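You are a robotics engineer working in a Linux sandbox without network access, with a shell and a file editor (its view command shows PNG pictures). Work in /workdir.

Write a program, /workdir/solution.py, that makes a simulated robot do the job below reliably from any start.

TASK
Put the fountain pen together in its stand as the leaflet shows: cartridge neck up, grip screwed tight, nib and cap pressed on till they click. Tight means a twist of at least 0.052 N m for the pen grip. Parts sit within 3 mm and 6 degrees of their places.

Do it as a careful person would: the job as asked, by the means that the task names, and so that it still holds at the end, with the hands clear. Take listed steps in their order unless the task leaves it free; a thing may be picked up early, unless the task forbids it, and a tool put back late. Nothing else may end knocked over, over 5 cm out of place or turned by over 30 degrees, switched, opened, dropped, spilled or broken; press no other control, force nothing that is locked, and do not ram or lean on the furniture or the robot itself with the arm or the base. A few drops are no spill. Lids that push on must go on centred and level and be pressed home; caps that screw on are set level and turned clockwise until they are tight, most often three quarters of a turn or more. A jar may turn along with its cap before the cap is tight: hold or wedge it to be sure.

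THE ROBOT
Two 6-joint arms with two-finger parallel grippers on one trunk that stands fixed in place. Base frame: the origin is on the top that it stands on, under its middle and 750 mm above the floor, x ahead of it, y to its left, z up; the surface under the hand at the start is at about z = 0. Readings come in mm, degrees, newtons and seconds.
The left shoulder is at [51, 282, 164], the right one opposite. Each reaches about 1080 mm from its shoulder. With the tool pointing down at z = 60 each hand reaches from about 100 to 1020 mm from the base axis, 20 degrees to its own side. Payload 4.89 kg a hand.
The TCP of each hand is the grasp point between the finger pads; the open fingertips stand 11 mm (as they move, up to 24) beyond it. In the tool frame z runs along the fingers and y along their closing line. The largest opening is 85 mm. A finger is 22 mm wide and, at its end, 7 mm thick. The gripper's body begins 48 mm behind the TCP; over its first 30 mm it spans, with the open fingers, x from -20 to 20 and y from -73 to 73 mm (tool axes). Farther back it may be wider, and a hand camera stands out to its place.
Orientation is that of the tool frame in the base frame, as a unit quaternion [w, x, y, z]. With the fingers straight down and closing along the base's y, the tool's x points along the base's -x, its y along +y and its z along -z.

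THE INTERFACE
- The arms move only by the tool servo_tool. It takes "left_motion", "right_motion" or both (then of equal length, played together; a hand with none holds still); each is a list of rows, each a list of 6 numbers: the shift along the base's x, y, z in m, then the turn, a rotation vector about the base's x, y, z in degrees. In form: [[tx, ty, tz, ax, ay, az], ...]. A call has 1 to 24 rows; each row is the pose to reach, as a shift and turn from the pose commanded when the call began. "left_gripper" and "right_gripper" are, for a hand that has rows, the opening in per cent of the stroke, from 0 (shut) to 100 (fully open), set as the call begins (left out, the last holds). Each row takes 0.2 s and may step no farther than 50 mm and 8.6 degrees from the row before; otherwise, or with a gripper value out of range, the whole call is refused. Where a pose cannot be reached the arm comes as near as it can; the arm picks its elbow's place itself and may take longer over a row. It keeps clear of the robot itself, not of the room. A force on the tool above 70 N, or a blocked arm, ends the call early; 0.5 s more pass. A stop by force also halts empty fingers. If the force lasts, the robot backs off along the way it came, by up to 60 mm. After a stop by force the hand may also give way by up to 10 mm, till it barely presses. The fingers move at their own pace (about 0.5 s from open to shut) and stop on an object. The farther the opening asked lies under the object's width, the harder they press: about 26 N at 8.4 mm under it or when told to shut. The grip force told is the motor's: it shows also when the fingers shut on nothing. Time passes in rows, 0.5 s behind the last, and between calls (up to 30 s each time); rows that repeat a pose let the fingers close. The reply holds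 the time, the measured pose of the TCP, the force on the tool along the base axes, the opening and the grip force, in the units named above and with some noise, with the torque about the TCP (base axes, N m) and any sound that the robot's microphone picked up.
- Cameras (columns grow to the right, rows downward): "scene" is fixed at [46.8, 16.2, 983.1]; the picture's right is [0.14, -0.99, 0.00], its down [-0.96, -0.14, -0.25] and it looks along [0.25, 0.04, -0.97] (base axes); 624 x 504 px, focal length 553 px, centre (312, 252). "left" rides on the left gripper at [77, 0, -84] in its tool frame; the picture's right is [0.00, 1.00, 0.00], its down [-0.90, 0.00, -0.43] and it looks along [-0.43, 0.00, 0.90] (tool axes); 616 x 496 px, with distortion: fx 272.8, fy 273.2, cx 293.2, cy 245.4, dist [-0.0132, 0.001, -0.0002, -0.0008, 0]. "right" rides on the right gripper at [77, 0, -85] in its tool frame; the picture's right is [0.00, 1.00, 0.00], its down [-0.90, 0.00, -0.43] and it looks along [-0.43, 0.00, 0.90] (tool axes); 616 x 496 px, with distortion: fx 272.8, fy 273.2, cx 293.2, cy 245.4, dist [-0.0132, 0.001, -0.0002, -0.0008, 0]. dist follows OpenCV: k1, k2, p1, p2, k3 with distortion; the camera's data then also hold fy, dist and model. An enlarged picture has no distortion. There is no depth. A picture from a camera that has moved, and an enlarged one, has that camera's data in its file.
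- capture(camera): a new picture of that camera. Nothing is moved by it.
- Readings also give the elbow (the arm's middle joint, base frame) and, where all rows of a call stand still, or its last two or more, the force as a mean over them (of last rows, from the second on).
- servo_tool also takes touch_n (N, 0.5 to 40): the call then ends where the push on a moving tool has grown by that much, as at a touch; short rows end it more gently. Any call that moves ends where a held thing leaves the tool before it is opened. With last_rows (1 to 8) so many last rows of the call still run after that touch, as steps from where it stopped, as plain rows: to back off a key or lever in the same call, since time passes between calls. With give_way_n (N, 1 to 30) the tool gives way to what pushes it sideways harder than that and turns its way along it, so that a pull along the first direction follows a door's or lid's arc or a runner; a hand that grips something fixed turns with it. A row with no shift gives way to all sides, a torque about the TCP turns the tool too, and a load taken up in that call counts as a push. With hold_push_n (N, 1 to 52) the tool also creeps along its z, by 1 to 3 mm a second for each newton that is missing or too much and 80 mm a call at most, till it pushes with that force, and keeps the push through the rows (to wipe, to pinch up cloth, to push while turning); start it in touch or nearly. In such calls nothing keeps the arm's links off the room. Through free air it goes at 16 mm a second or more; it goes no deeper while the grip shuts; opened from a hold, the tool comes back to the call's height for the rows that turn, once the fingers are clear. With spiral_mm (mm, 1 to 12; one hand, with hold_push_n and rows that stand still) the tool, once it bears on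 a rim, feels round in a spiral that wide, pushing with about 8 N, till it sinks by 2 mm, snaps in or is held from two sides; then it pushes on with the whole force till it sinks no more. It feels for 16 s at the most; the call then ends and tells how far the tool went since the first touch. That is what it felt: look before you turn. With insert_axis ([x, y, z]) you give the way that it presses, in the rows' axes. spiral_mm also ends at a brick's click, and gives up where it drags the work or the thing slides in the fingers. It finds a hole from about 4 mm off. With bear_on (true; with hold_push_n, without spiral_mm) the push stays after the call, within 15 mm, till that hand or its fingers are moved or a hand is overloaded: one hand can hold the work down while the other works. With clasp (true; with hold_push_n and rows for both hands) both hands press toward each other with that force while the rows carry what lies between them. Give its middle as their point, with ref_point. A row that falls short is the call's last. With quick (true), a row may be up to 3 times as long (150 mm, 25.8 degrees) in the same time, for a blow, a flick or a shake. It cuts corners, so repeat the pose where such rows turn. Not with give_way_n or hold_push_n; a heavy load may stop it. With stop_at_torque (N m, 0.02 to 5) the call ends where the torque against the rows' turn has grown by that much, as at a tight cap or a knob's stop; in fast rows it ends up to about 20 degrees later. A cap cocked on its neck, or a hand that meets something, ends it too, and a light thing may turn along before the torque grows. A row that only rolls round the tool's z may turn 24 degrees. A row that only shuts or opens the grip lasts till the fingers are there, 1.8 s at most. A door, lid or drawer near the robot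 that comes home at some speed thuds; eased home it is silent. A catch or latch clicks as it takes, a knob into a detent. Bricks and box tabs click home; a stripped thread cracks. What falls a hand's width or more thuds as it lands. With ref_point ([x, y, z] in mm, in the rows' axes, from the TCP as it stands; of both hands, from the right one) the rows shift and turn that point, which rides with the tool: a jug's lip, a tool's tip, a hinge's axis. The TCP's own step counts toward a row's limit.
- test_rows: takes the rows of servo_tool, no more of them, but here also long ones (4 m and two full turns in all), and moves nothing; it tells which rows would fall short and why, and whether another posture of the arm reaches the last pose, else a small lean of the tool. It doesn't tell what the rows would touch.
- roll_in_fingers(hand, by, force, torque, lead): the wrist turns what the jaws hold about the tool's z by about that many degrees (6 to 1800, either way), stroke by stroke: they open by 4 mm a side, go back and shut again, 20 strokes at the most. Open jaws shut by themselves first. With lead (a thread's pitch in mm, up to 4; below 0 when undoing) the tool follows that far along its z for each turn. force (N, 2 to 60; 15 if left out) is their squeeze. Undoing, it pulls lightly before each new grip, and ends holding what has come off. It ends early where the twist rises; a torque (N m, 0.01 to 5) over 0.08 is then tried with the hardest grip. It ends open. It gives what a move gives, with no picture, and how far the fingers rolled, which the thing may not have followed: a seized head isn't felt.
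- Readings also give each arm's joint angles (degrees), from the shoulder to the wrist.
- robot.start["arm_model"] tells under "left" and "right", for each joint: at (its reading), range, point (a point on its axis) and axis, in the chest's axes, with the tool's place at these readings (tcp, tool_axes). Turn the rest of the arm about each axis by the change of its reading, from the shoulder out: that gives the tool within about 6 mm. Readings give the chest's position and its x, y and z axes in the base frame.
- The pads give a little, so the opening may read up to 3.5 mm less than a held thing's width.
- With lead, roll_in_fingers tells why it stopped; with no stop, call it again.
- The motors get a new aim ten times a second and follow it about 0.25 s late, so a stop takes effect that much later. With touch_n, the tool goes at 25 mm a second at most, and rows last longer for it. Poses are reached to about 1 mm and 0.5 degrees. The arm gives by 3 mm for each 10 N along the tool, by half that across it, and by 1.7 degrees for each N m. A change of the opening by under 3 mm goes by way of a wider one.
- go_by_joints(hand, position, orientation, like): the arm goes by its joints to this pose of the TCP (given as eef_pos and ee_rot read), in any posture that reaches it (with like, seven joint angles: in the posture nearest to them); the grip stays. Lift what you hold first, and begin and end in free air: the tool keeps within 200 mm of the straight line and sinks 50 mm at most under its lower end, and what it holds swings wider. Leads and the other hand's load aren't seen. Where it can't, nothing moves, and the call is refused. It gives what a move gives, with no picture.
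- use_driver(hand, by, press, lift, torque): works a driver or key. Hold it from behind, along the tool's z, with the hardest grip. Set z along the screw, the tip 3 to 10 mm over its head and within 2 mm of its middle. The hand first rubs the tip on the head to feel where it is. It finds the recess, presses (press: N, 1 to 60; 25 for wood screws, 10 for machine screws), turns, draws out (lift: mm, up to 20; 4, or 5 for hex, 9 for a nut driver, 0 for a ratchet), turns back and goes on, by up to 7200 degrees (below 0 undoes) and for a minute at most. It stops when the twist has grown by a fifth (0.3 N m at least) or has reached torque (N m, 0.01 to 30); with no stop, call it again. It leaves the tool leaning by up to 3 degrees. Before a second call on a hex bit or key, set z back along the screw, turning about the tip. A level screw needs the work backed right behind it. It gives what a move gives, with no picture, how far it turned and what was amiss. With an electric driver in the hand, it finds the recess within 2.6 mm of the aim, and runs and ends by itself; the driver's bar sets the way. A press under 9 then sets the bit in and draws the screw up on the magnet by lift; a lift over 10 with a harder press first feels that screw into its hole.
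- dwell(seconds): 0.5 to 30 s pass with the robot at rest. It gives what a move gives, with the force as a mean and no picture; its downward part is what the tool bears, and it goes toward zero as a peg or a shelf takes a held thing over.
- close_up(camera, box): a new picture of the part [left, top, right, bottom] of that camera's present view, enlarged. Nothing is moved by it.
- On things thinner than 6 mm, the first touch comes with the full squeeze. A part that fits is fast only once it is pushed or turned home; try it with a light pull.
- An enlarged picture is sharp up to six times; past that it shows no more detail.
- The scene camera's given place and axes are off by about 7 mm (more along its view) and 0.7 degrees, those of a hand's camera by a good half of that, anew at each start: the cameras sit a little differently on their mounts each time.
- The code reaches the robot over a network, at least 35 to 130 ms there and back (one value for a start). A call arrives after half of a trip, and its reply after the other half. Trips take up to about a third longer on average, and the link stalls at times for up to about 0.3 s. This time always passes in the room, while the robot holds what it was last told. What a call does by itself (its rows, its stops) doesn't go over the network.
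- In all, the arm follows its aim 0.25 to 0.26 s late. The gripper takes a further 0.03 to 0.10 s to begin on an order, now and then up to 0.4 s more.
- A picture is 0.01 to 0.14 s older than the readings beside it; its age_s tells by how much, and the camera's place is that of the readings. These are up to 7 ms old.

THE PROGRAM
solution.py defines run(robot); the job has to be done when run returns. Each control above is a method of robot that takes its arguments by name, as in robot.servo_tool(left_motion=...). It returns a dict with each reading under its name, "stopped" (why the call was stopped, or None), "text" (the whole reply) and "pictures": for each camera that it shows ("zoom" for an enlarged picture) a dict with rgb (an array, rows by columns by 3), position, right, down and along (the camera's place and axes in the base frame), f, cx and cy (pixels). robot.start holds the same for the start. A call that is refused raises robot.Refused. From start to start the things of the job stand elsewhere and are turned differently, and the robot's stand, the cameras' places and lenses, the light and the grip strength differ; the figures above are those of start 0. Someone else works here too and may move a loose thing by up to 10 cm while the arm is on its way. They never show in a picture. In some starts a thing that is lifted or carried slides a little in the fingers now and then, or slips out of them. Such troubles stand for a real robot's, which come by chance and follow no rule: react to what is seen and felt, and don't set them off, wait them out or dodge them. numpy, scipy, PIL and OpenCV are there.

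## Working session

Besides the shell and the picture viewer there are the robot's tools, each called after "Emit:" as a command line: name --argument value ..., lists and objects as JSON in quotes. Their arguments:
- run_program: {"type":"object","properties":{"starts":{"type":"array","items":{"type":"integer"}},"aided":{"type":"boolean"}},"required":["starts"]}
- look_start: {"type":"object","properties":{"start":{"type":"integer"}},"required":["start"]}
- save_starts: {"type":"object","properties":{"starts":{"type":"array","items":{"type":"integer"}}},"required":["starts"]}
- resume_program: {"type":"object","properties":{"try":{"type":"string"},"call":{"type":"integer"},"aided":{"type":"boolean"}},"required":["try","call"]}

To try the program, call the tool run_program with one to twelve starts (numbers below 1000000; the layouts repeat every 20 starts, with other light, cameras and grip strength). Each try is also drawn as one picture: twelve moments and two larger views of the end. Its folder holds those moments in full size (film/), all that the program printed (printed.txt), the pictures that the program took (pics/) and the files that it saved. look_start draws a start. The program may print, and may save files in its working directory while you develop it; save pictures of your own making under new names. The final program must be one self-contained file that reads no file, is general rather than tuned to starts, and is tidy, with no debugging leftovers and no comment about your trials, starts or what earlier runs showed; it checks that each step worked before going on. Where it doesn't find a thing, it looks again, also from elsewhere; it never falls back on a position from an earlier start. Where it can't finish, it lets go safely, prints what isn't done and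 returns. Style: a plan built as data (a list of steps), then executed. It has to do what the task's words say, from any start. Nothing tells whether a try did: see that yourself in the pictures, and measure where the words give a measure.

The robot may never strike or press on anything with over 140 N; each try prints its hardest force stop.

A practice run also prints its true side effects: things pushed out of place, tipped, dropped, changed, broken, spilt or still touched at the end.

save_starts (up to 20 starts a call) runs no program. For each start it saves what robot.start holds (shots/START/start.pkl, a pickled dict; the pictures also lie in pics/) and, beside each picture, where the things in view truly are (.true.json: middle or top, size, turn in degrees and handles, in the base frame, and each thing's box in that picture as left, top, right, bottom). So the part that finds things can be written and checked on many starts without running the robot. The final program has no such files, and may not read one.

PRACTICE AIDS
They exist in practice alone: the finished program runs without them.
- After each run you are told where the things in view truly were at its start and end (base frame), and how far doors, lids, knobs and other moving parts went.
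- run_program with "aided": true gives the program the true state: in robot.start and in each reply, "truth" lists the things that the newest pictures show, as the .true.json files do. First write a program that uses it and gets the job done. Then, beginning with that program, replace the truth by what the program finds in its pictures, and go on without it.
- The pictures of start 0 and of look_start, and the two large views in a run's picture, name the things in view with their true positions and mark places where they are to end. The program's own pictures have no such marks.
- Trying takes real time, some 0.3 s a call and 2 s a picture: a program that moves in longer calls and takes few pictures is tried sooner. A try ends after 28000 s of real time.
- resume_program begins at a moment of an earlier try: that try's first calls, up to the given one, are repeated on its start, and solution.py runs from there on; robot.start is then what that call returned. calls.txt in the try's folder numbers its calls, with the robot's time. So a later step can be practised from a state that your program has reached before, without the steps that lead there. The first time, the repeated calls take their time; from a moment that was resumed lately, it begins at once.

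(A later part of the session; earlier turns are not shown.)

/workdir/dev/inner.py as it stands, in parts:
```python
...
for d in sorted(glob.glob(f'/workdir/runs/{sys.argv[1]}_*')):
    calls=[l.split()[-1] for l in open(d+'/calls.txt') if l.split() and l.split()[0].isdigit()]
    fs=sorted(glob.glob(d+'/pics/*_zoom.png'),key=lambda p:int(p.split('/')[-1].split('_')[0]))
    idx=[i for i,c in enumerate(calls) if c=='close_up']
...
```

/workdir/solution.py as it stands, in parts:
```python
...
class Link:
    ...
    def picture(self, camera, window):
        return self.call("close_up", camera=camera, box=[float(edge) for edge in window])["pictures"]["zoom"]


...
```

View /workdir/pics/b.png

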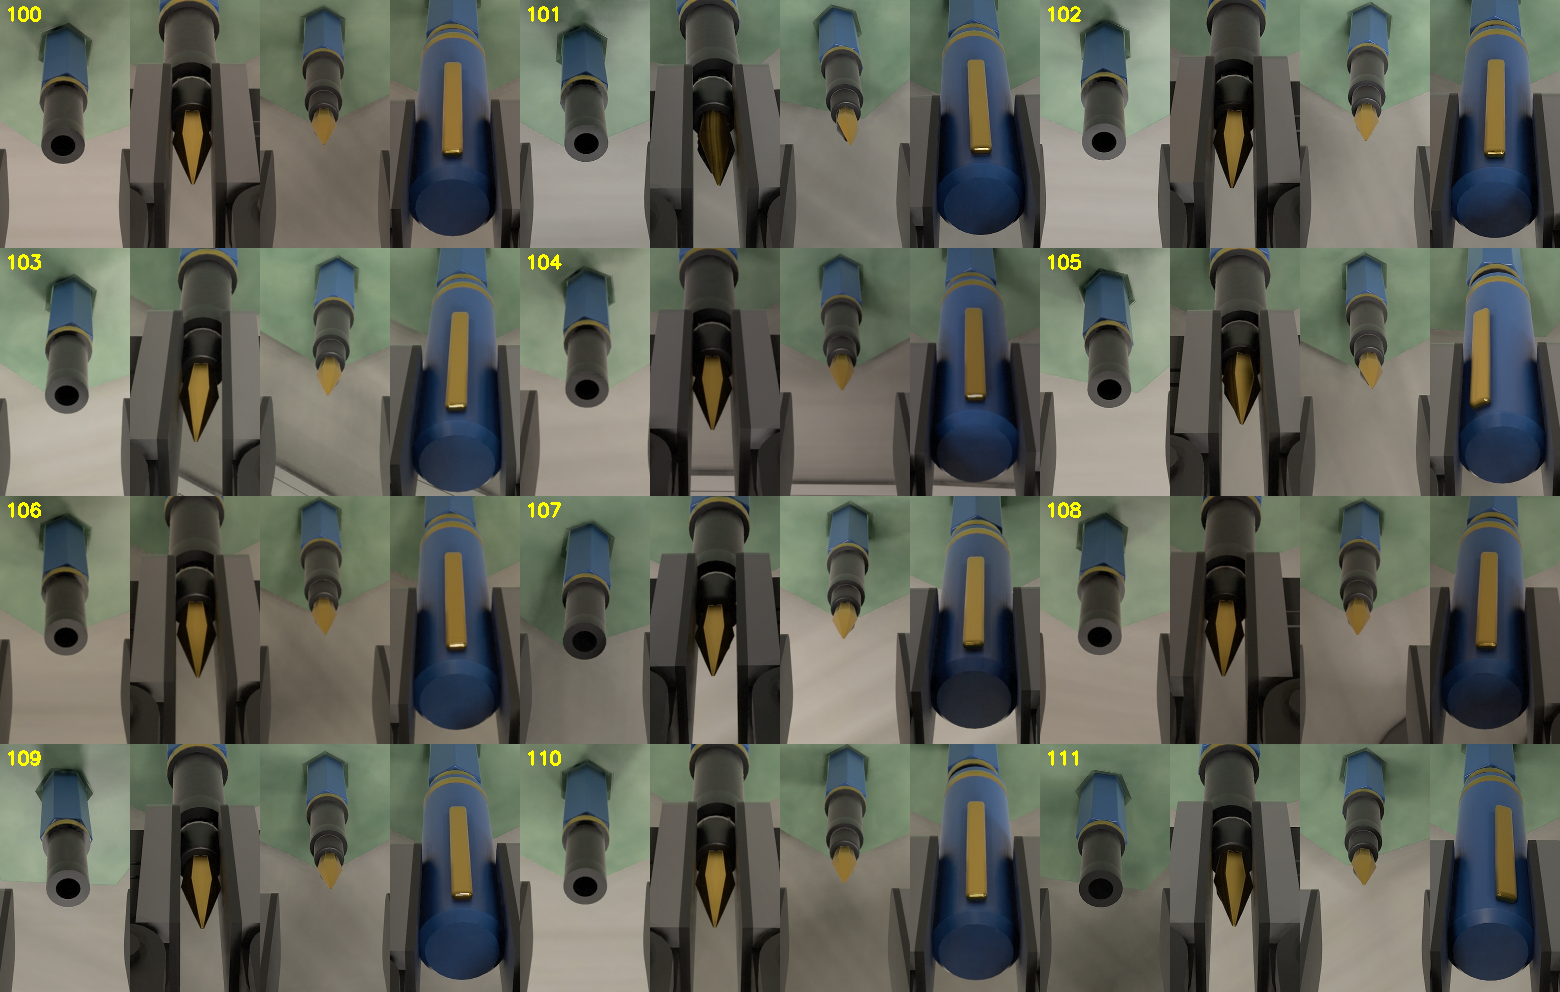

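Emit:
run_program --starts '[112,113,114,115,116,117,118,119,4321,58765,230007,777777]'

```text
start 112: the program ran to its end; ended at 530 s after 298 calls; force stops 0; side effects: none; picture: runs/038_start112/film.png
truly, at the start (base frame, mm): pen stand middle [172.0, 223.0, 15.0], turned 154.0 degrees; pen barrel middle [204.0, -37.0, 38.0], turned -96.0 degrees; pen cap middle [193.0, -126.0, 51.0], turned -96.0 degrees; fountain pen leaflet middle [405.0, 164.0, 133.0], turned -90.0 degrees
truly, at the end (base frame, mm): pen stand middle [171.0, 223.0, 15.0], turned 153.0 degrees; pen barrel middle [171.0, 223.0, 38.0], turned -87.0 degrees; pen grip middle [171.0, 223.0, 83.0], turned 49.0 degrees; pen cap middle [171.0, 224.0, 106.0], turned -147.0 degrees; fountain pen leaflet middle [405.0, 164.0, 133.0], turned -90.0 degrees
The pen is put together.

start 113: the program ran to its end; ended at 507 s after 281 calls; force stops 0; side effects: none; picture: runs/038_start113/film.png
truly, at the start (base frame, mm): pen stand middle [107.0, 207.0, 15.0], turned -163.0 degrees; pen barrel middle [183.0, 7.0, 38.0], turned -89.0 degrees; ink cartridge middle [186.0, -128.0, 41.0], turned -89.0 degrees; pen nib middle [187.0, -173.0, 28.0], turned -89.0 degrees; pen cap middle [184.0, -83.0, 51.0], turned -89.0 degrees; fountain pen leaflet middle [426.0, 265.0, 133.0], turned -97.0 degrees; pen parts rack middle [185.0, -83.0, 17.0], turned -89.0 degrees
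truly, at the end (base frame, mm): pen stand middle [107.0, 207.0, 15.0], turned -164.0 degrees; pen barrel middle [107.0, 207.0, 38.0], turned -104.0 degrees; pen grip middle [107.0, 207.0, 83.0], turned -36.0 degrees; pen cap middle [106.0, 207.0, 106.0], turned -44.0 degrees
The pen is put together.

start 114: the program ran to its end; ended at 424 s after 252 calls; force stops 0; side effects: none; picture: runs/038_start114/film.png
truly, at the start (base frame, mm): pen stand middle [147.0, 272.0, 15.0], turned 170.0 degrees; pen barrel middle [171.0, 53.0, 38.0], turned -86.0 degrees; ink cartridge middle [181.0, -82.0, 41.0], turned -86.0 degrees; pen grip middle [171.0, 131.0, 19.0], turned 17.0 degrees; pen nib middle [185.0, -127.0, 28.0], turned -86.0 degrees; pen cap middle [177.0, -37.0, 51.0], turned -86.0 degrees; fountain pen leaflet middle [416.0, 280.0, 133.0], turned -90.0 degrees; pen parts rack middle [178.0, -37.0, 17.0], turned -86.0 degrees
truly, at the end (base frame, mm): pen stand middle [147.0, 273.0, 15.0], turned 169.0 degrees; pen barrel middle [147.0, 273.0, 38.0], turned -71.0 degrees; pen grip middle [147.0, 273.0, 83.0], turned 34.0 degrees; pen cap middle [147.0, 272.0, 106.0], turned -11.0 degrees
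The pen is put together.

start 115: the program ran to its end; ended at 457 s after 281 calls; force stops 0; side effects: none; picture: runs/038_start115/film.png
truly, at the start (base frame, mm): pen stand middle [138.0, 122.0, 15.0], turned -68.0 degrees; pen barrel middle [118.0, 2.0, 38.0], turned -90.0 degrees; ink cartridge middle [119.0, -133.0, 41.0], turned -90.0 degrees; fountain pen leaflet middle [357.0, 211.0, 133.0], turned -98.0 degrees; pen parts rack middle [119.0, -88.0, 17.0], turned -90.0 degrees
truly, at the end (base frame, mm): pen stand middle [139.0, 123.0, 15.0], turned -69.0 degrees; pen barrel middle [139.0, 123.0, 38.0], turned 171.0 degrees; pen grip middle [139.0, 123.0, 83.0], turned 39.0 degrees; pen cap middle [139.0, 122.0, 106.0], turned -9.0 degrees
The pen is put together.

start 116: the program ran to its end; ended at 517 s after 305 calls; force stops 0; side effects: none; picture: runs/038_start116/film.png
truly, at the start (base frame, mm): pen stand middle [174.0, 163.0, 15.0], turned -21.0 degrees; pen barrel middle [141.0, -40.0, 38.0], turned -85.0 degrees; ink cartridge middle [153.0, -175.0, 41.0], turned -85.0 degrees; pen grip middle [216.0, -163.0, 19.0], turned -170.0 degrees; pen nib middle [157.0, -220.0, 28.0], turned -85.0 degrees; pen cap middle [148.0, -130.0, 51.0], turned -85.0 degrees; fountain pen leaflet middle [388.0, 157.0, 133.0], turned -90.0 degrees; pen parts rack middle [149.0, -130.0, 17.0], turned -85.0 degrees
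truly, at the end (base frame, mm): pen stand middle [173.0, 163.0, 15.0], turned -22.0 degrees; pen barrel middle [173.0, 163.0, 38.0], turned -22.0 degrees; pen grip middle [173.0, 163.0, 83.0], turned -132.0 degrees; pen cap middle [173.0, 163.0, 106.0], turned -141.0 degrees; fountain pen leaflet middle [388.0, 157.0, 133.0], turned -90.0 degrees
The pen is put together.

start 117: the program ran to its end; ended at 477 s after 277 calls; force stops 0; side effects: none; picture: runs/038_start117/film.png
truly, at the start (base frame, mm): pen stand middle [160.0, 80.0, 15.0], turned 113.0 degrees; pen barrel middle [106.0, -48.0, 38.0], turned -85.0 degrees; pen cap middle [113.0, -137.0, 51.0], turned -85.0 degrees; fountain pen leaflet middle [400.0, 207.0, 133.0], turned -86.0 degrees; pen parts rack middle [114.0, -137.0, 17.0], turned -85.0 degrees
truly, at the end (base frame, mm): pen stand middle [160.0, 80.0, 15.0], turned 112.0 degrees; pen barrel middle [160.0, 80.0, 38.0], turned -129.0 degrees; pen grip middle [160.0, 80.0, 83.0], turned -70.0 degrees; pen cap middle [160.0, 80.0, 106.0], turned -128.0 degrees; fountain pen leaflet middle [400.0, 207.0, 133.0], turned -86.0 degrees
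The pen is put together.

start 118: the program ran to its end; ended at 494 s after 287 calls; force stops 0; side effects: none; picture: runs/038_start118/film.png
truly, at the start (base frame, mm): pen stand middle [131.0, 249.0, 15.0], turned 10.0 degrees; pen barrel middle [176.0, 63.0, 38.0], turned -90.0 degrees; ink cartridge middle [176.0, -72.0, 41.0], turned -90.0 degrees; pen grip middle [236.0, -31.0, 19.0], turned -15.0 degrees; pen cap middle [175.0, -27.0, 51.0], turned -90.0 degrees; fountain pen leaflet middle [421.0, 267.0, 133.0], turned -79.0 degrees; pen parts rack middle [176.0, -27.0, 17.0], turned -90.0 degrees
truly, at the end (base frame, mm): pen stand middle [131.0, 250.0, 15.0], turned 9.0 degrees; pen barrel middle [131.0, 250.0, 38.0], turned -51.0 degrees; pen grip middle [131.0, 250.0, 83.0], turned 51.0 degrees; pen cap middle [131.0, 249.0, 106.0], turned 9.0 degrees
The pen is put together.

start 119: the program ran to its end; ended at 497 s after 284 calls; force stops 0; side effects: none; picture: runs/038_start119/film.png
truly, at the start (base frame, mm): pen stand middle [143.0, 46.0, 15.0], turned 13.0 degrees; pen barrel middle [137.0, -98.0, 38.0], turned -87.0 degrees; ink cartridge middle [144.0, -232.0, 41.0], turned -87.0 degrees; pen grip middle [135.0, -42.0, 19.0], turned -76.0 degrees; pen nib middle [146.0, -277.0, 28.0], turned -87.0 degrees; pen cap middle [141.0, -188.0, 51.0], turned -87.0 degrees; fountain pen leaflet middle [376.0, 149.0, 133.0], turned -100.0 degrees
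truly, at the end (base frame, mm): pen stand middle [143.0, 46.0, 15.0], turned 12.0 degrees; pen barrel middle [143.0, 46.0, 38.0], turned -108.0 degrees; pen grip middle [143.0, 46.0, 83.0], turned -126.0 degrees; pen cap middle [143.0, 47.0, 106.0], turned -168.0 degrees; fountain pen leaflet middle [376.0, 149.0, 133.0], turned -100.0 degrees
The pen is put together.

start 4321: the program ran to its end; ended at 455 s after 275 calls; force stops 0; side effects: none; picture: runs/038_start4321/film.png
truly, at the start (base frame, mm): pen stand middle [126.0, 138.0, 15.0], turned 87.0 degrees; pen barrel middle [123.0, 8.0, 38.0], turned -88.0 degrees; ink cartridge middle [128.0, -127.0, 41.0], turned -88.0 degrees; pen grip middle [223.0, 24.0, 19.0], turned -51.0 degrees; pen cap middle [126.0, -82.0, 51.0], turned -88.0 degrees; fountain pen leaflet middle [387.0, 226.0, 133.0], turned -99.0 degrees
truly, at the end (base frame, mm): pen stand middle [126.0, 138.0, 15.0], turned 87.0 degrees; pen barrel middle [126.0, 139.0, 38.0], turned 147.0 degrees; pen grip middle [126.0, 139.0, 83.0], turned -26.0 degrees; pen cap middle [126.0, 138.0, 106.0], turned -33.0 degrees
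The pen is put together.

start 58765: the program ran to its end; ended at 518 s after 283 calls; force stops 0; side effects: none; picture: runs/038_start58765/film.png
truly, at the start (base frame, mm): pen stand middle [197.0, 262.0, 15.0], turned 165.0 degrees; pen barrel middle [241.0, -6.0, 38.0], turned -116.0 degrees; ink cartridge middle [182.0, -127.0, 41.0], turned -116.0 degrees; pen grip middle [168.0, -238.0, 19.0], turned 167.0 degrees; pen nib middle [162.0, -167.0, 28.0], turned -116.0 degrees; pen cap middle [201.0, -86.0, 51.0], turned -116.0 degrees; fountain pen leaflet middle [441.0, 223.0, 133.0], turned -96.0 degrees; pen parts rack middle [202.0, -86.0, 17.0], turned -116.0 degrees
truly, at the end (base frame, mm): pen stand middle [198.0, 262.0, 15.0], turned 164.0 degrees; pen barrel middle [198.0, 262.0, 38.0], turned -76.0 degrees; pen grip middle [198.0, 262.0, 83.0], turned -48.0 degrees; pen cap middle [197.0, 261.0, 106.0], turned -16.0 degrees
The pen is put together.

start 230007: the program ran to its end; ended at 561 s after 330 calls; force stops 0; side effects: none; picture: runs/038_start230007/film.png
truly, at the start (base frame, mm): pen stand middle [163.0, 172.0, 15.0], turned -6.0 degrees; pen barrel middle [183.0, 13.0, 38.0], turned -94.0 degrees; ink cartridge middle [173.0, -121.0, 41.0], turned -94.0 degrees; pen grip middle [231.0, -246.0, 19.0], turned -58.0 degrees; pen nib middle [169.0, -166.0, 28.0], turned -94.0 degrees; pen cap middle [176.0, -76.0, 51.0], turned -94.0 degrees; fountain pen leaflet middle [422.0, 247.0, 133.0], turned -99.0 degrees; pen parts rack middle [176.0, -76.0, 17.0], turned -94.0 degrees
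truly, at the end (base frame, mm): pen stand middle [164.0, 172.0, 15.0], turned -8.0 degrees; pen barrel middle [164.0, 172.0, 38.0], turned -68.0 degrees; pen grip middle [164.0, 172.0, 83.0], turned -35.0 degrees; pen cap middle [163.0, 173.0, 106.0], turned -128.0 degrees; fountain pen leaflet middle [422.0, 247.0, 133.0], turned -99.0 degrees
The pen is put together.

start 777777: the program ran to its end; ended at 534 s after 324 calls; force stops 0; side effects: none; picture: runs/038_start777777/film.png
truly, at the start (base frame, mm): pen stand middle [160.0, 80.0, 15.0], turned 113.0 degrees; pen barrel middle [106.0, -48.0, 38.0], turned -85.0 degrees; pen cap middle [113.0, -137.0, 51.0], turned -85.0 degrees; fountain pen leaflet middle [400.0, 207.0, 133.0], turned -86.0 degrees; pen parts rack middle [114.0, -137.0, 17.0], turned -85.0 degrees
truly, at the end (base frame, mm): pen stand middle [161.0, 80.0, 15.0], turned 112.0 degrees; pen barrel middle [161.0, 80.0, 38.0], turned -128.0 degrees; pen grip middle [161.0, 80.0, 83.0], turned -67.0 degrees; pen cap middle [160.0, 81.0, 106.0], turned -128.0 degrees; fountain pen leaflet middle [400.0, 207.0, 133.0], turned -86.0 degrees
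The pen is put together.
```

```bash
cd /workdir; cat > dev/inner2.py <<'E'
import sys,glob,cv2,numpy as np
rows=[]
for d in sorted(glob.glob('/workdir/runs/03[78]_*')):
    calls=[l.split()[-1] for l in open(d+'/calls.txt') if l.split() and l.split()[0].isdigit()]
    fs=sorted(glob.glob(d+'/pics/*_zoom.png'),key=lambda p:int(p.split('/')[-1].split('_')[0]))
    idx=[i for i,c in enumerate(calls) if c=='close_up']
    pairs=[k+1 for k in range(len(idx)-1) if idx[k+1]==idx[k]+1 and (k==0 or idx[k-1]!=idx[k]-1) and (k+2>=len(idx) or idx[k+2]!=idx[k]+2)]
    ims=[]
    for k in (pairs[-6],pairs[-3],pairs[-1]):
        im=cv2.imread(fs[k]); im=(255*(im/255.)**.7).astype(np.uint8); h,w=im.shape[:2]
        ims.append(cv2.resize(im[:,w//2-100:w//2+100],(88,218)))
    im=np.hstack(ims); cv2.putText(im,d.split('start')[1],(5,20),0,0.6,(0,255,255),2); rows.append(im)
cv2.imwrite('/workdir/pics/b.png',np.vstack([np.hstack(rows[i:i+6]) for i in range(0,len(rows),6)]))
E
python3 dev/inner2.py; cmp solution.py runs/038_start112/solution.py && echo same; cat runs/03[78]_*/printed.txt | sort | uniq -c
```

```text
same
     24 The pen is put together.
      1 Trying to set the cap over the nib: the cap has slipped out of the fingers.
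```

View /workdir/pics/b.png

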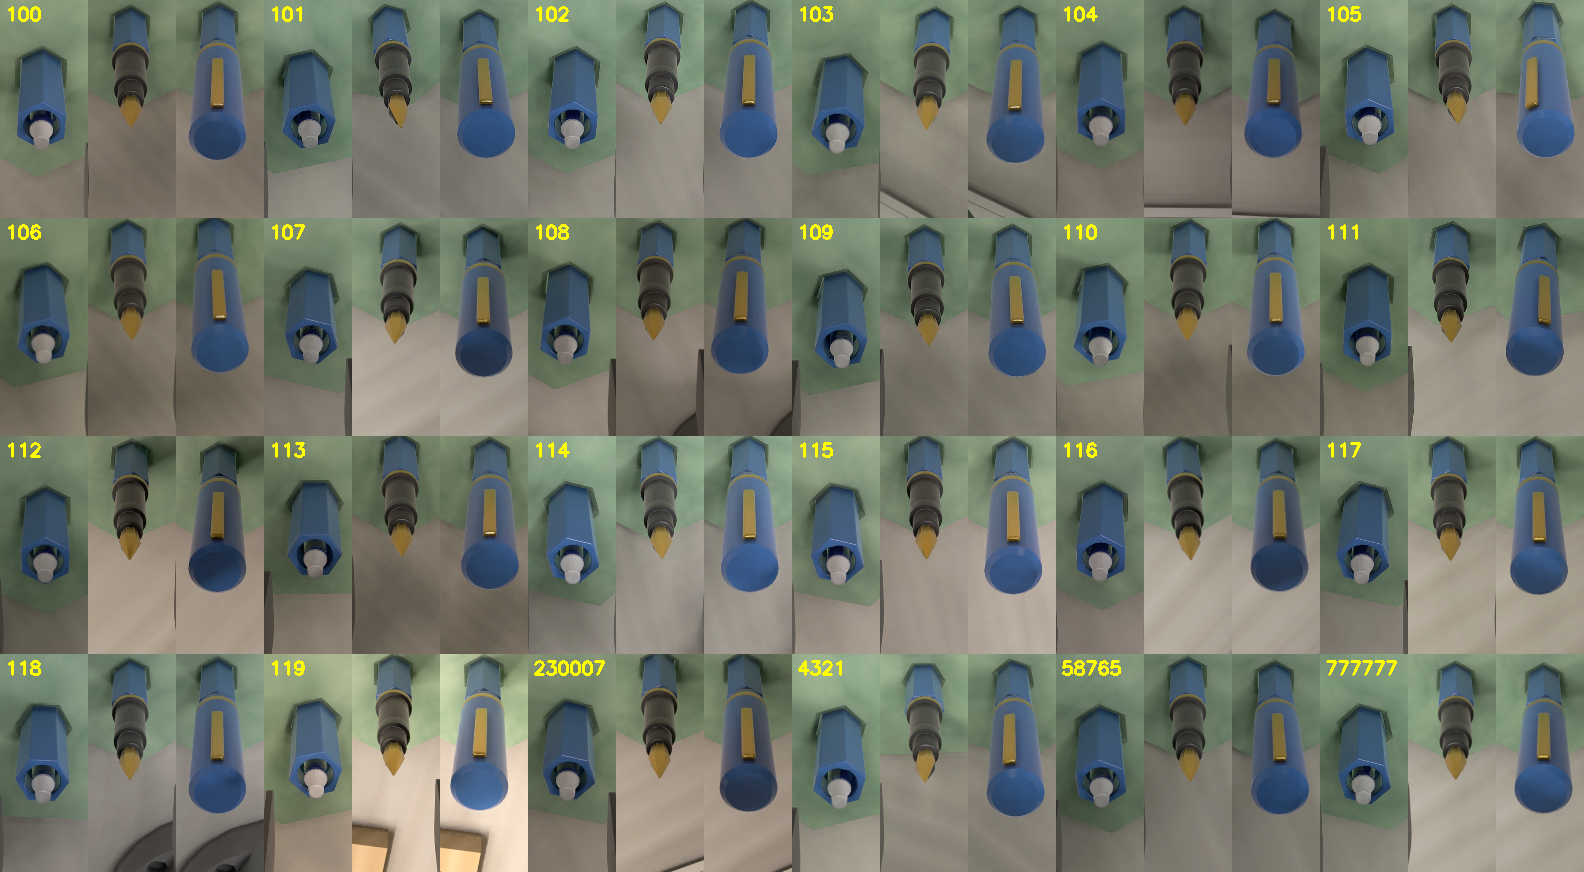

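```bash
cd /workdir; python3 - <<'E'
import glob,cv2,numpy as np
fs=sorted(glob.glob('/workdir/runs/037_start108/pics/*_zoom.png'),key=lambda p:int(p.split('/')[-1].split('_')[0]))[-24:-4]
ims=[]
for f in fs:
    im=cv2.imread(f); im=cv2.resize((255*(im/255.)**.7).astype(np.uint8),(296,238)); cv2.putText(im,f.split('/')[-1][:3],(5,20),0,0.6,(0,255,255),2); ims.append(im)
cv2.imwrite('/workdir/pics/a.png',np.vstack([np.hstack(ims[i:i+5]) for i in range(0,20,5)]))
E
```

```text
(no output)
```

View /workdir/pics/a.png

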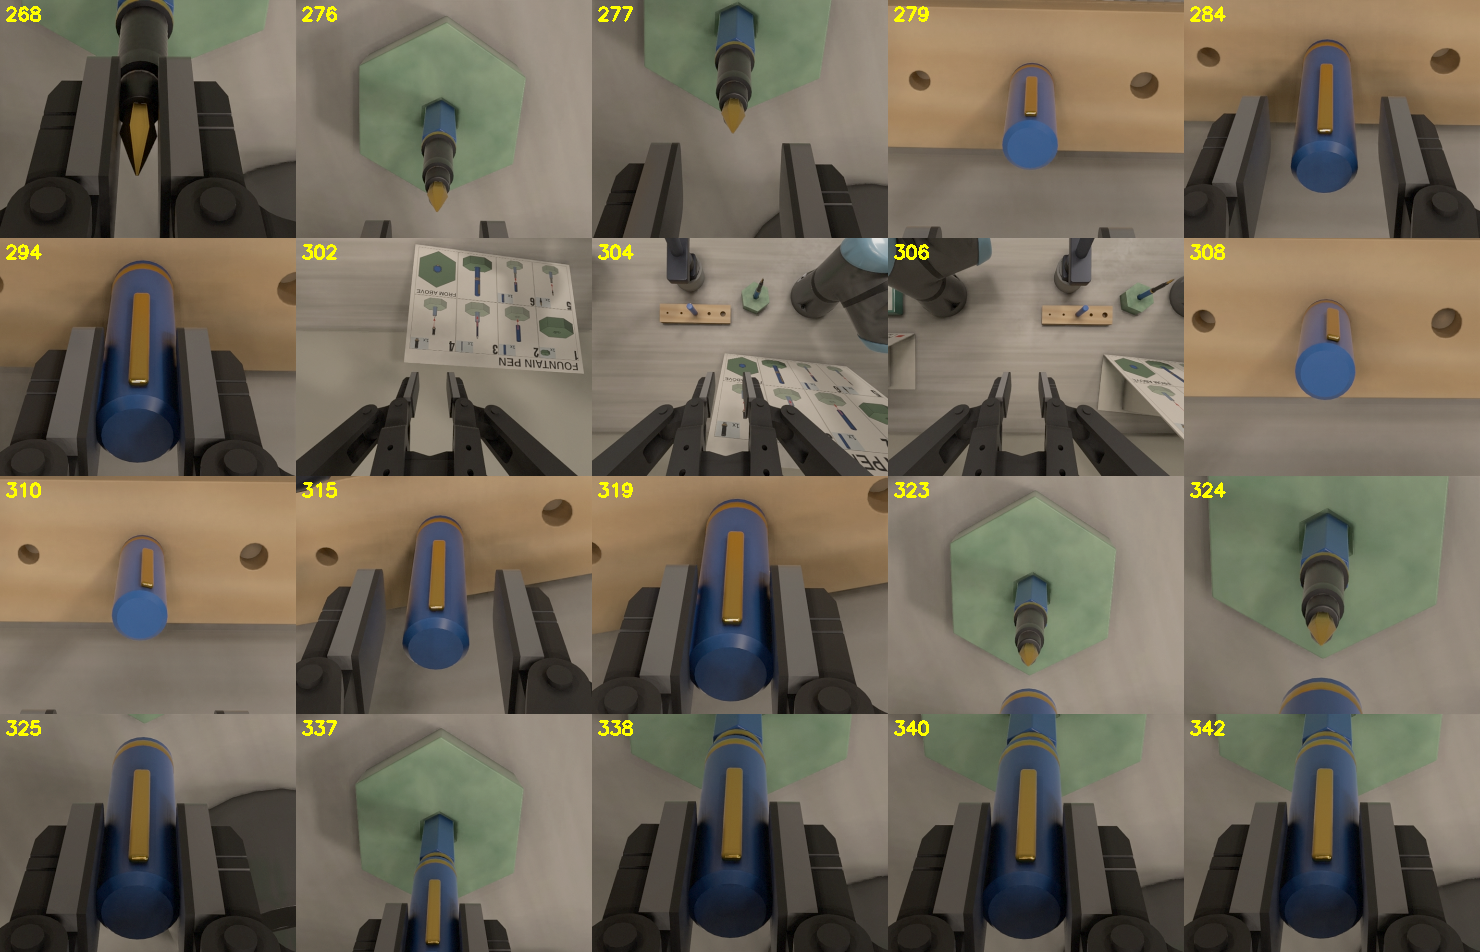

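Emit:
run_program --starts '[1200,31402,52003,9904,640006,8088,15009,27110,333311,4512,70013,912315]'

```text
start 1200: the program ran to its end; ended at 460 s after 277 calls; force stops 0; side effects: none; picture: runs/039_start1200/film.png
truly, at the start (base frame, mm): pen stand middle [244.0, 182.0, 15.0], turned -38.0 degrees; ink cartridge middle [260.0, -127.0, 41.0], turned -92.0 degrees; pen grip middle [337.0, 194.0, 19.0], turned -5.0 degrees; pen cap middle [260.0, -82.0, 51.0], turned -92.0 degrees; fountain pen leaflet middle [500.0, 205.0, 133.0], turned -81.0 degrees
truly, at the end (base frame, mm): pen stand middle [246.0, 182.0, 15.0], turned -39.0 degrees; pen barrel middle [246.0, 182.0, 38.0], turned -99.0 degrees; pen grip middle [246.0, 182.0, 83.0], turned -23.0 degrees; pen cap middle [245.0, 181.0, 106.0], turned -39.0 degrees
The pen is put together.

start 31402: the program ran to its end; ended at 427 s after 256 calls; force stops 0; side effects: none; picture: runs/039_start31402/film.png
truly, at the start (base frame, mm): pen stand middle [125.0, 234.0, 15.0], turned 98.0 degrees; pen barrel middle [125.0, 110.0, 38.0], turned -90.0 degrees; ink cartridge middle [125.0, -25.0, 41.0], turned -90.0 degrees; pen grip middle [176.0, 86.0, 19.0], turned 36.0 degrees; pen nib middle [125.0, -70.0, 28.0], turned -90.0 degrees; pen cap middle [124.0, 20.0, 51.0], turned -90.0 degrees; fountain pen leaflet middle [382.0, 314.0, 133.0], turned -82.0 degrees; pen parts rack middle [125.0, 20.0, 17.0], turned -90.0 degrees
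truly, at the end (base frame, mm): pen stand middle [125.0, 235.0, 15.0], turned 98.0 degrees; pen barrel middle [125.0, 235.0, 38.0], turned -82.0 degrees; pen grip middle [125.0, 235.0, 83.0], turned 102.0 degrees; pen cap middle [124.0, 234.0, 106.0], turned -23.0 degrees
The pen is put together.

start 52003: the program ran to its end; ended at 447 s after 271 calls; force stops 0; side effects: none; picture: runs/039_start52003/film.png
truly, at the start (base frame, mm): pen stand middle [333.0, 172.0, 15.0], turned 126.0 degrees; pen barrel middle [262.0, 1.0, 38.0], turned -85.0 degrees; ink cartridge middle [274.0, -133.0, 41.0], turned -85.0 degrees; pen grip middle [226.0, -85.0, 19.0], turned 126.0 degrees; pen cap middle [269.0, -89.0, 51.0], turned -85.0 degrees; fountain pen leaflet middle [550.0, 252.0, 133.0], turned -88.0 degrees; pen parts rack middle [270.0, -88.0, 17.0], turned -85.0 degrees
truly, at the end (base frame, mm): pen stand middle [332.0, 172.0, 15.0], turned 125.0 degrees; pen barrel middle [332.0, 172.0, 38.0], turned -115.0 degrees; pen grip middle [332.0, 172.0, 83.0], turned 142.0 degrees; pen cap middle [331.0, 171.0, 106.0], turned -55.0 degrees
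The pen is put together.

start 9904: the program ran to its end; ended at 487 s after 284 calls; force stops 0; side effects: none; picture: runs/039_start9904/film.png
truly, at the start (base frame, mm): pen stand middle [275.0, 204.0, 15.0], turned -28.0 degrees; pen barrel middle [240.0, -45.0, 38.0], turned -101.0 degrees; ink cartridge middle [214.0, -178.0, 41.0], turned -101.0 degrees; pen grip middle [167.0, 135.0, 19.0], turned 16.0 degrees; pen cap middle [221.0, -134.0, 51.0], turned -101.0 degrees; fountain pen leaflet middle [509.0, 163.0, 133.0], turned -91.0 degrees; pen parts rack middle [222.0, -134.0, 17.0], turned -101.0 degrees
truly, at the end (base frame, mm): pen stand middle [276.0, 204.0, 15.0], turned -29.0 degrees; pen barrel middle [276.0, 204.0, 38.0], turned -88.0 degrees; pen grip middle [276.0, 204.0, 83.0], turned 7.0 degrees; pen cap middle [275.0, 204.0, 106.0], turned -89.0 degrees; fountain pen leaflet middle [509.0, 163.0, 133.0], turned -91.0 degrees
The pen is put together.

start 640006: the program ran to its end; ended at 534 s after 315 calls; force stops 0; side effects: none; picture: runs/039_start640006/film.png
truly, at the start (base frame, mm): pen stand middle [89.0, 203.0, 15.0], turned 26.0 degrees; pen barrel middle [131.0, 10.0, 38.0], turned -86.0 degrees; ink cartridge middle [140.0, -125.0, 41.0], turned -86.0 degrees; pen grip middle [214.0, -69.0, 19.0], turned 67.0 degrees; pen cap middle [136.0, -80.0, 51.0], turned -86.0 degrees; fountain pen leaflet middle [366.0, 268.0, 133.0], turned -91.0 degrees; pen parts rack middle [137.0, -80.0, 17.0], turned -86.0 degrees
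truly, at the end (base frame, mm): pen stand middle [89.0, 204.0, 15.0], turned 25.0 degrees; pen barrel middle [89.0, 204.0, 38.0], turned 145.0 degrees; pen grip middle [89.0, 204.0, 83.0], turned 89.0 degrees; pen cap middle [88.0, 203.0, 106.0], turned -35.0 degrees
The pen is put together.

start 8088: the program ran to its end; ended at 444 s after 268 calls; force stops 0; side effects: none; picture: runs/039_start8088/film.png
truly, at the start (base frame, mm): pen stand middle [76.0, 219.0, 15.0], turned -81.0 degrees; pen barrel middle [131.0, 114.0, 38.0], turned -90.0 degrees; ink cartridge middle [131.0, -21.0, 41.0], turned -90.0 degrees; pen cap middle [130.0, 24.0, 51.0], turned -90.0 degrees; fountain pen leaflet middle [377.0, 320.0, 133.0], turned -96.0 degrees
truly, at the end (base frame, mm): pen stand middle [76.0, 220.0, 15.0], turned -82.0 degrees; pen barrel middle [76.0, 220.0, 38.0], turned -81.0 degrees; pen grip middle [76.0, 220.0, 83.0], turned 132.0 degrees; pen cap middle [76.0, 219.0, 106.0], turned -22.0 degrees
The pen is put together.

start 15009: the program ran to its end; ended at 475 s after 288 calls; force stops 0; side effects: none; picture: runs/039_start15009/film.png
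truly, at the start (base frame, mm): pen stand middle [49.0, 192.0, 15.0], turned 87.0 degrees; pen barrel middle [191.0, -1.0, 38.0], turned -99.0 degrees; pen grip middle [255.0, -151.0, 19.0], turned -27.0 degrees; pen cap middle [175.0, -90.0, 51.0], turned -99.0 degrees; fountain pen leaflet middle [397.0, 263.0, 133.0], turned -88.0 degrees; pen parts rack middle [176.0, -90.0, 17.0], turned -99.0 degrees
truly, at the end (base frame, mm): pen stand middle [49.0, 193.0, 15.0], turned 86.0 degrees; pen barrel middle [49.0, 193.0, 38.0], turned -94.0 degrees; pen grip middle [49.0, 193.0, 83.0], turned 16.0 degrees; pen cap middle [49.0, 192.0, 106.0], turned -34.0 degrees
The pen is put together.

start 27110: the program ran to its end; ended at 458 s after 270 calls; force stops 0; side effects: none; picture: runs/039_start27110/film.png
truly, at the start (base frame, mm): pen stand middle [176.0, 194.0, 15.0], turned -153.0 degrees; pen barrel middle [237.0, -49.0, 38.0], turned -87.0 degrees; ink cartridge middle [245.0, -184.0, 41.0], turned -87.0 degrees; pen grip middle [315.0, -95.0, 19.0], turned 41.0 degrees; pen cap middle [241.0, -139.0, 51.0], turned -87.0 degrees; fountain pen leaflet middle [464.0, 227.0, 133.0], turned -84.0 degrees; pen parts rack middle [242.0, -139.0, 17.0], turned -87.0 degrees
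truly, at the end (base frame, mm): pen stand middle [177.0, 195.0, 15.0], turned -154.0 degrees; pen barrel middle [177.0, 195.0, 38.0], turned -94.0 degrees; pen grip middle [177.0, 195.0, 83.0], turned 82.0 degrees; pen cap middle [176.0, 194.0, 106.0], turned -34.0 degrees
The pen is put together.

start 333311: the program ran to its end; ended at 503 s after 288 calls; force stops 0; side effects: none; picture: runs/039_start333311/film.png
truly, at the start (base frame, mm): pen stand middle [108.0, 105.0, 15.0], turned 102.0 degrees; pen barrel middle [168.0, -92.0, 38.0], turned -87.0 degrees; pen grip middle [256.0, -298.0, 19.0], turned -48.0 degrees; pen cap middle [171.0, -182.0, 51.0], turned -87.0 degrees; fountain pen leaflet middle [459.0, 105.0, 133.0], turned -88.0 degrees; pen parts rack middle [172.0, -182.0, 17.0], turned -87.0 degrees
truly, at the end (base frame, mm): pen stand middle [108.0, 105.0, 15.0], turned 101.0 degrees; pen barrel middle [108.0, 105.0, 38.0], turned -79.0 degrees; pen grip middle [108.0, 105.0, 83.0], turned -38.0 degrees; pen cap middle [108.0, 105.0, 106.0], turned -139.0 degrees; fountain pen leaflet middle [459.0, 105.0, 133.0], turned -88.0 degrees
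The pen is put together.

start 4512: the program ran to its end; ended at 506 s after 283 calls; force stops 0; side effects: none; picture: runs/039_start4512/film.png
truly, at the start (base frame, mm): pen stand middle [172.0, 223.0, 15.0], turned 154.0 degrees; pen barrel middle [204.0, -37.0, 38.0], turned -96.0 degrees; ink cartridge middle [189.0, -171.0, 41.0], turned -96.0 degrees; pen grip middle [111.0, -229.0, 19.0], turned 43.0 degrees; pen cap middle [193.0, -126.0, 51.0], turned -96.0 degrees; fountain pen leaflet middle [405.0, 164.0, 133.0], turned -90.0 degrees; pen parts rack middle [194.0, -126.0, 17.0], turned -96.0 degrees
truly, at the end (base frame, mm): pen stand middle [172.0, 223.0, 15.0], turned 153.0 degrees; pen barrel middle [172.0, 223.0, 38.0], turned -87.0 degrees; pen grip middle [172.0, 223.0, 83.0], turned 52.0 degrees; pen cap middle [171.0, 223.0, 106.0], turned -86.0 degrees; fountain pen leaflet middle [405.0, 164.0, 133.0], turned -90.0 degrees
The pen is put together.

start 70013: the program ran to its end; ended at 490 s after 281 calls; force stops 0; side effects: none; picture: runs/039_start70013/film.png
truly, at the start (base frame, mm): pen stand middle [107.0, 207.0, 15.0], turned -163.0 degrees; pen barrel middle [183.0, 7.0, 38.0], turned -89.0 degrees; ink cartridge middle [186.0, -128.0, 41.0], turned -89.0 degrees; pen grip middle [73.0, -111.0, 19.0], turned -54.0 degrees; pen nib middle [187.0, -173.0, 28.0], turned -89.0 degrees; pen cap middle [184.0, -83.0, 51.0], turned -89.0 degrees; fountain pen leaflet middle [426.0, 265.0, 133.0], turned -97.0 degrees; pen parts rack middle [185.0, -83.0, 17.0], turned -89.0 degrees
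truly, at the end (base frame, mm): pen stand middle [107.0, 208.0, 15.0], turned -164.0 degrees; pen barrel middle [107.0, 208.0, 38.0], turned -104.0 degrees; pen grip middle [107.0, 208.0, 83.0], turned -40.0 degrees; pen cap middle [106.0, 207.0, 106.0], turned -43.0 degrees
The pen is put together.

start 912315: the program ran to its end; ended at 501 s after 283 calls; force stops 0; side effects: none; picture: runs/039_start912315/film.png
truly, at the start (base frame, mm): pen stand middle [138.0, 122.0, 15.0], turned -68.0 degrees; pen barrel middle [118.0, 2.0, 38.0], turned -90.0 degrees; ink cartridge middle [119.0, -133.0, 41.0], turned -90.0 degrees; pen grip middle [156.0, -39.0, 19.0], turned 30.0 degrees; pen nib middle [119.0, -178.0, 28.0], turned -90.0 degrees; pen cap middle [118.0, -88.0, 51.0], turned -90.0 degrees; fountain pen leaflet middle [357.0, 211.0, 133.0], turned -98.0 degrees; pen parts rack middle [119.0, -88.0, 17.0], turned -90.0 degrees
truly, at the end (base frame, mm): pen stand middle [139.0, 123.0, 15.0], turned -69.0 degrees; pen barrel middle [139.0, 122.0, 38.0], turned 172.0 degrees; pen grip middle [139.0, 122.0, 83.0], turned 43.0 degrees; pen cap middle [138.0, 123.0, 106.0], turned -129.0 degrees; fountain pen leaflet middle [357.0, 211.0, 133.0], turned -98.0 degrees
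The pen is put together.
```

```bash
cd /workdir; sed -i 's/03\[78\]_/039_/' dev/inner2.py; python3 dev/inner2.py; cmp solution.py runs/039_start1200/solution.py && echo same; cat runs/03[789]_*/printed.txt | sort | uniq -c
```

```text
same
     36 The pen is put together.
      1 Trying to set the cap over the nib: the cap has slipped out of the fingers.
```

View /workdir/pics/b.png

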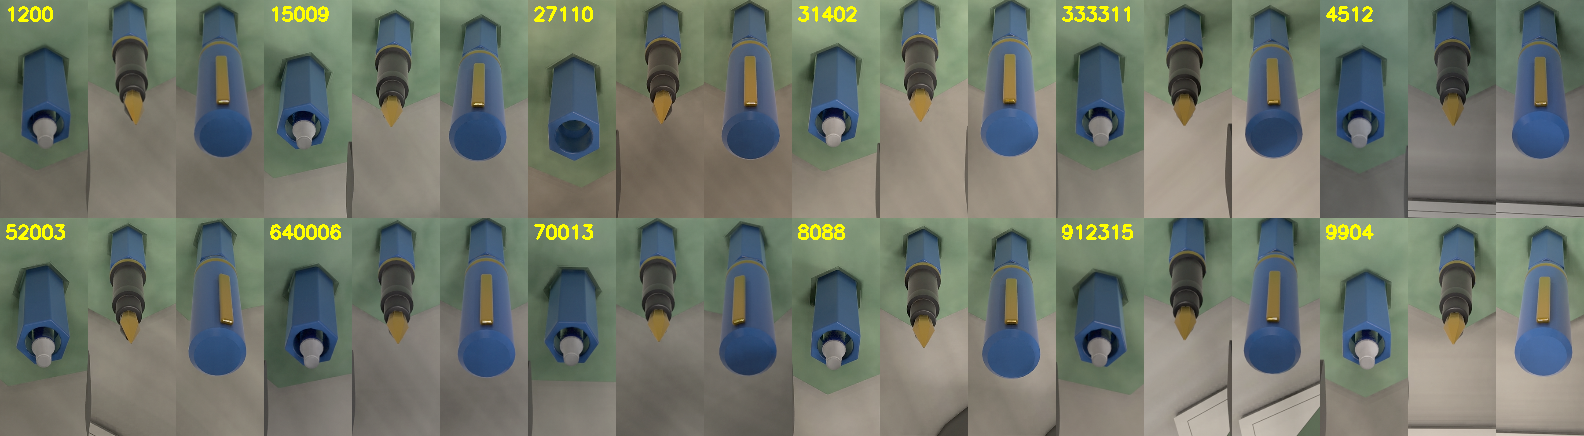

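```bash
cd /workdir; python3 - <<'E'
import glob,cv2,numpy as np
fs=sorted(glob.glob('/workdir/runs/039_start27110/pics/*_zoom.png'),key=lambda p:int(p.split('/')[-1].split('_')[0]))[10:42]
ims=[]
for f in fs:
    im=cv2.imread(f)[:,90:-90]; im=cv2.resize((255*(im/255.)**.7).astype(np.uint8),(196,223)); cv2.putText(im,f.split('/')[-1][:3],(5,20),0,0.6,(0,255,255),2); ims.append(im)
cv2.imwrite('/workdir/pics/a.png',np.vstack([np.hstack(ims[i:i+8]) for i in range(0,32,8)]))
E
```

```text
(no output)
```

View /workdir/pics/a.png

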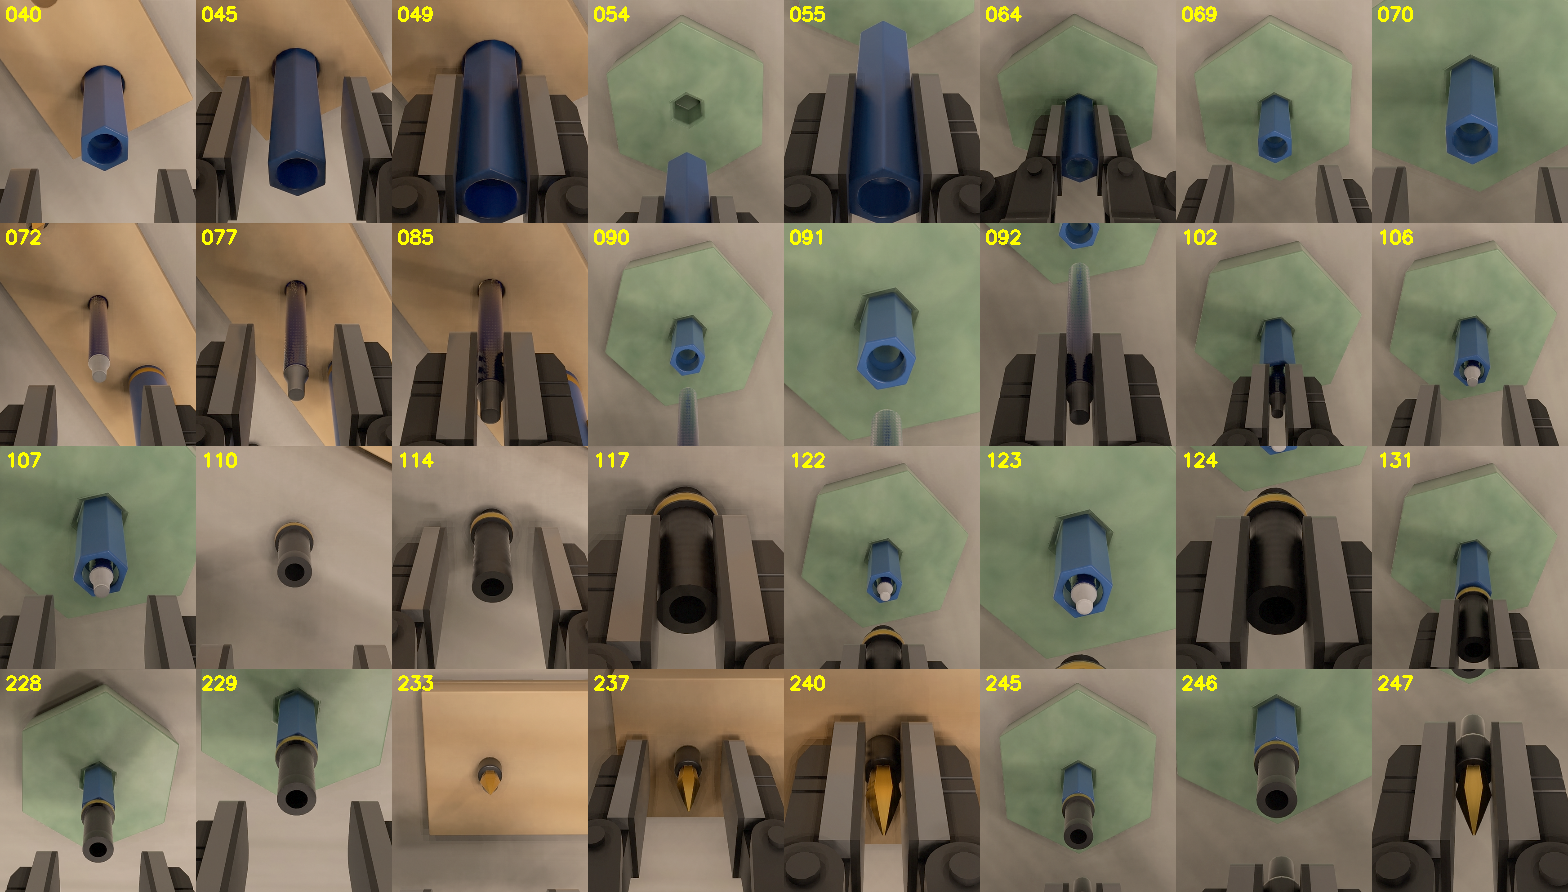

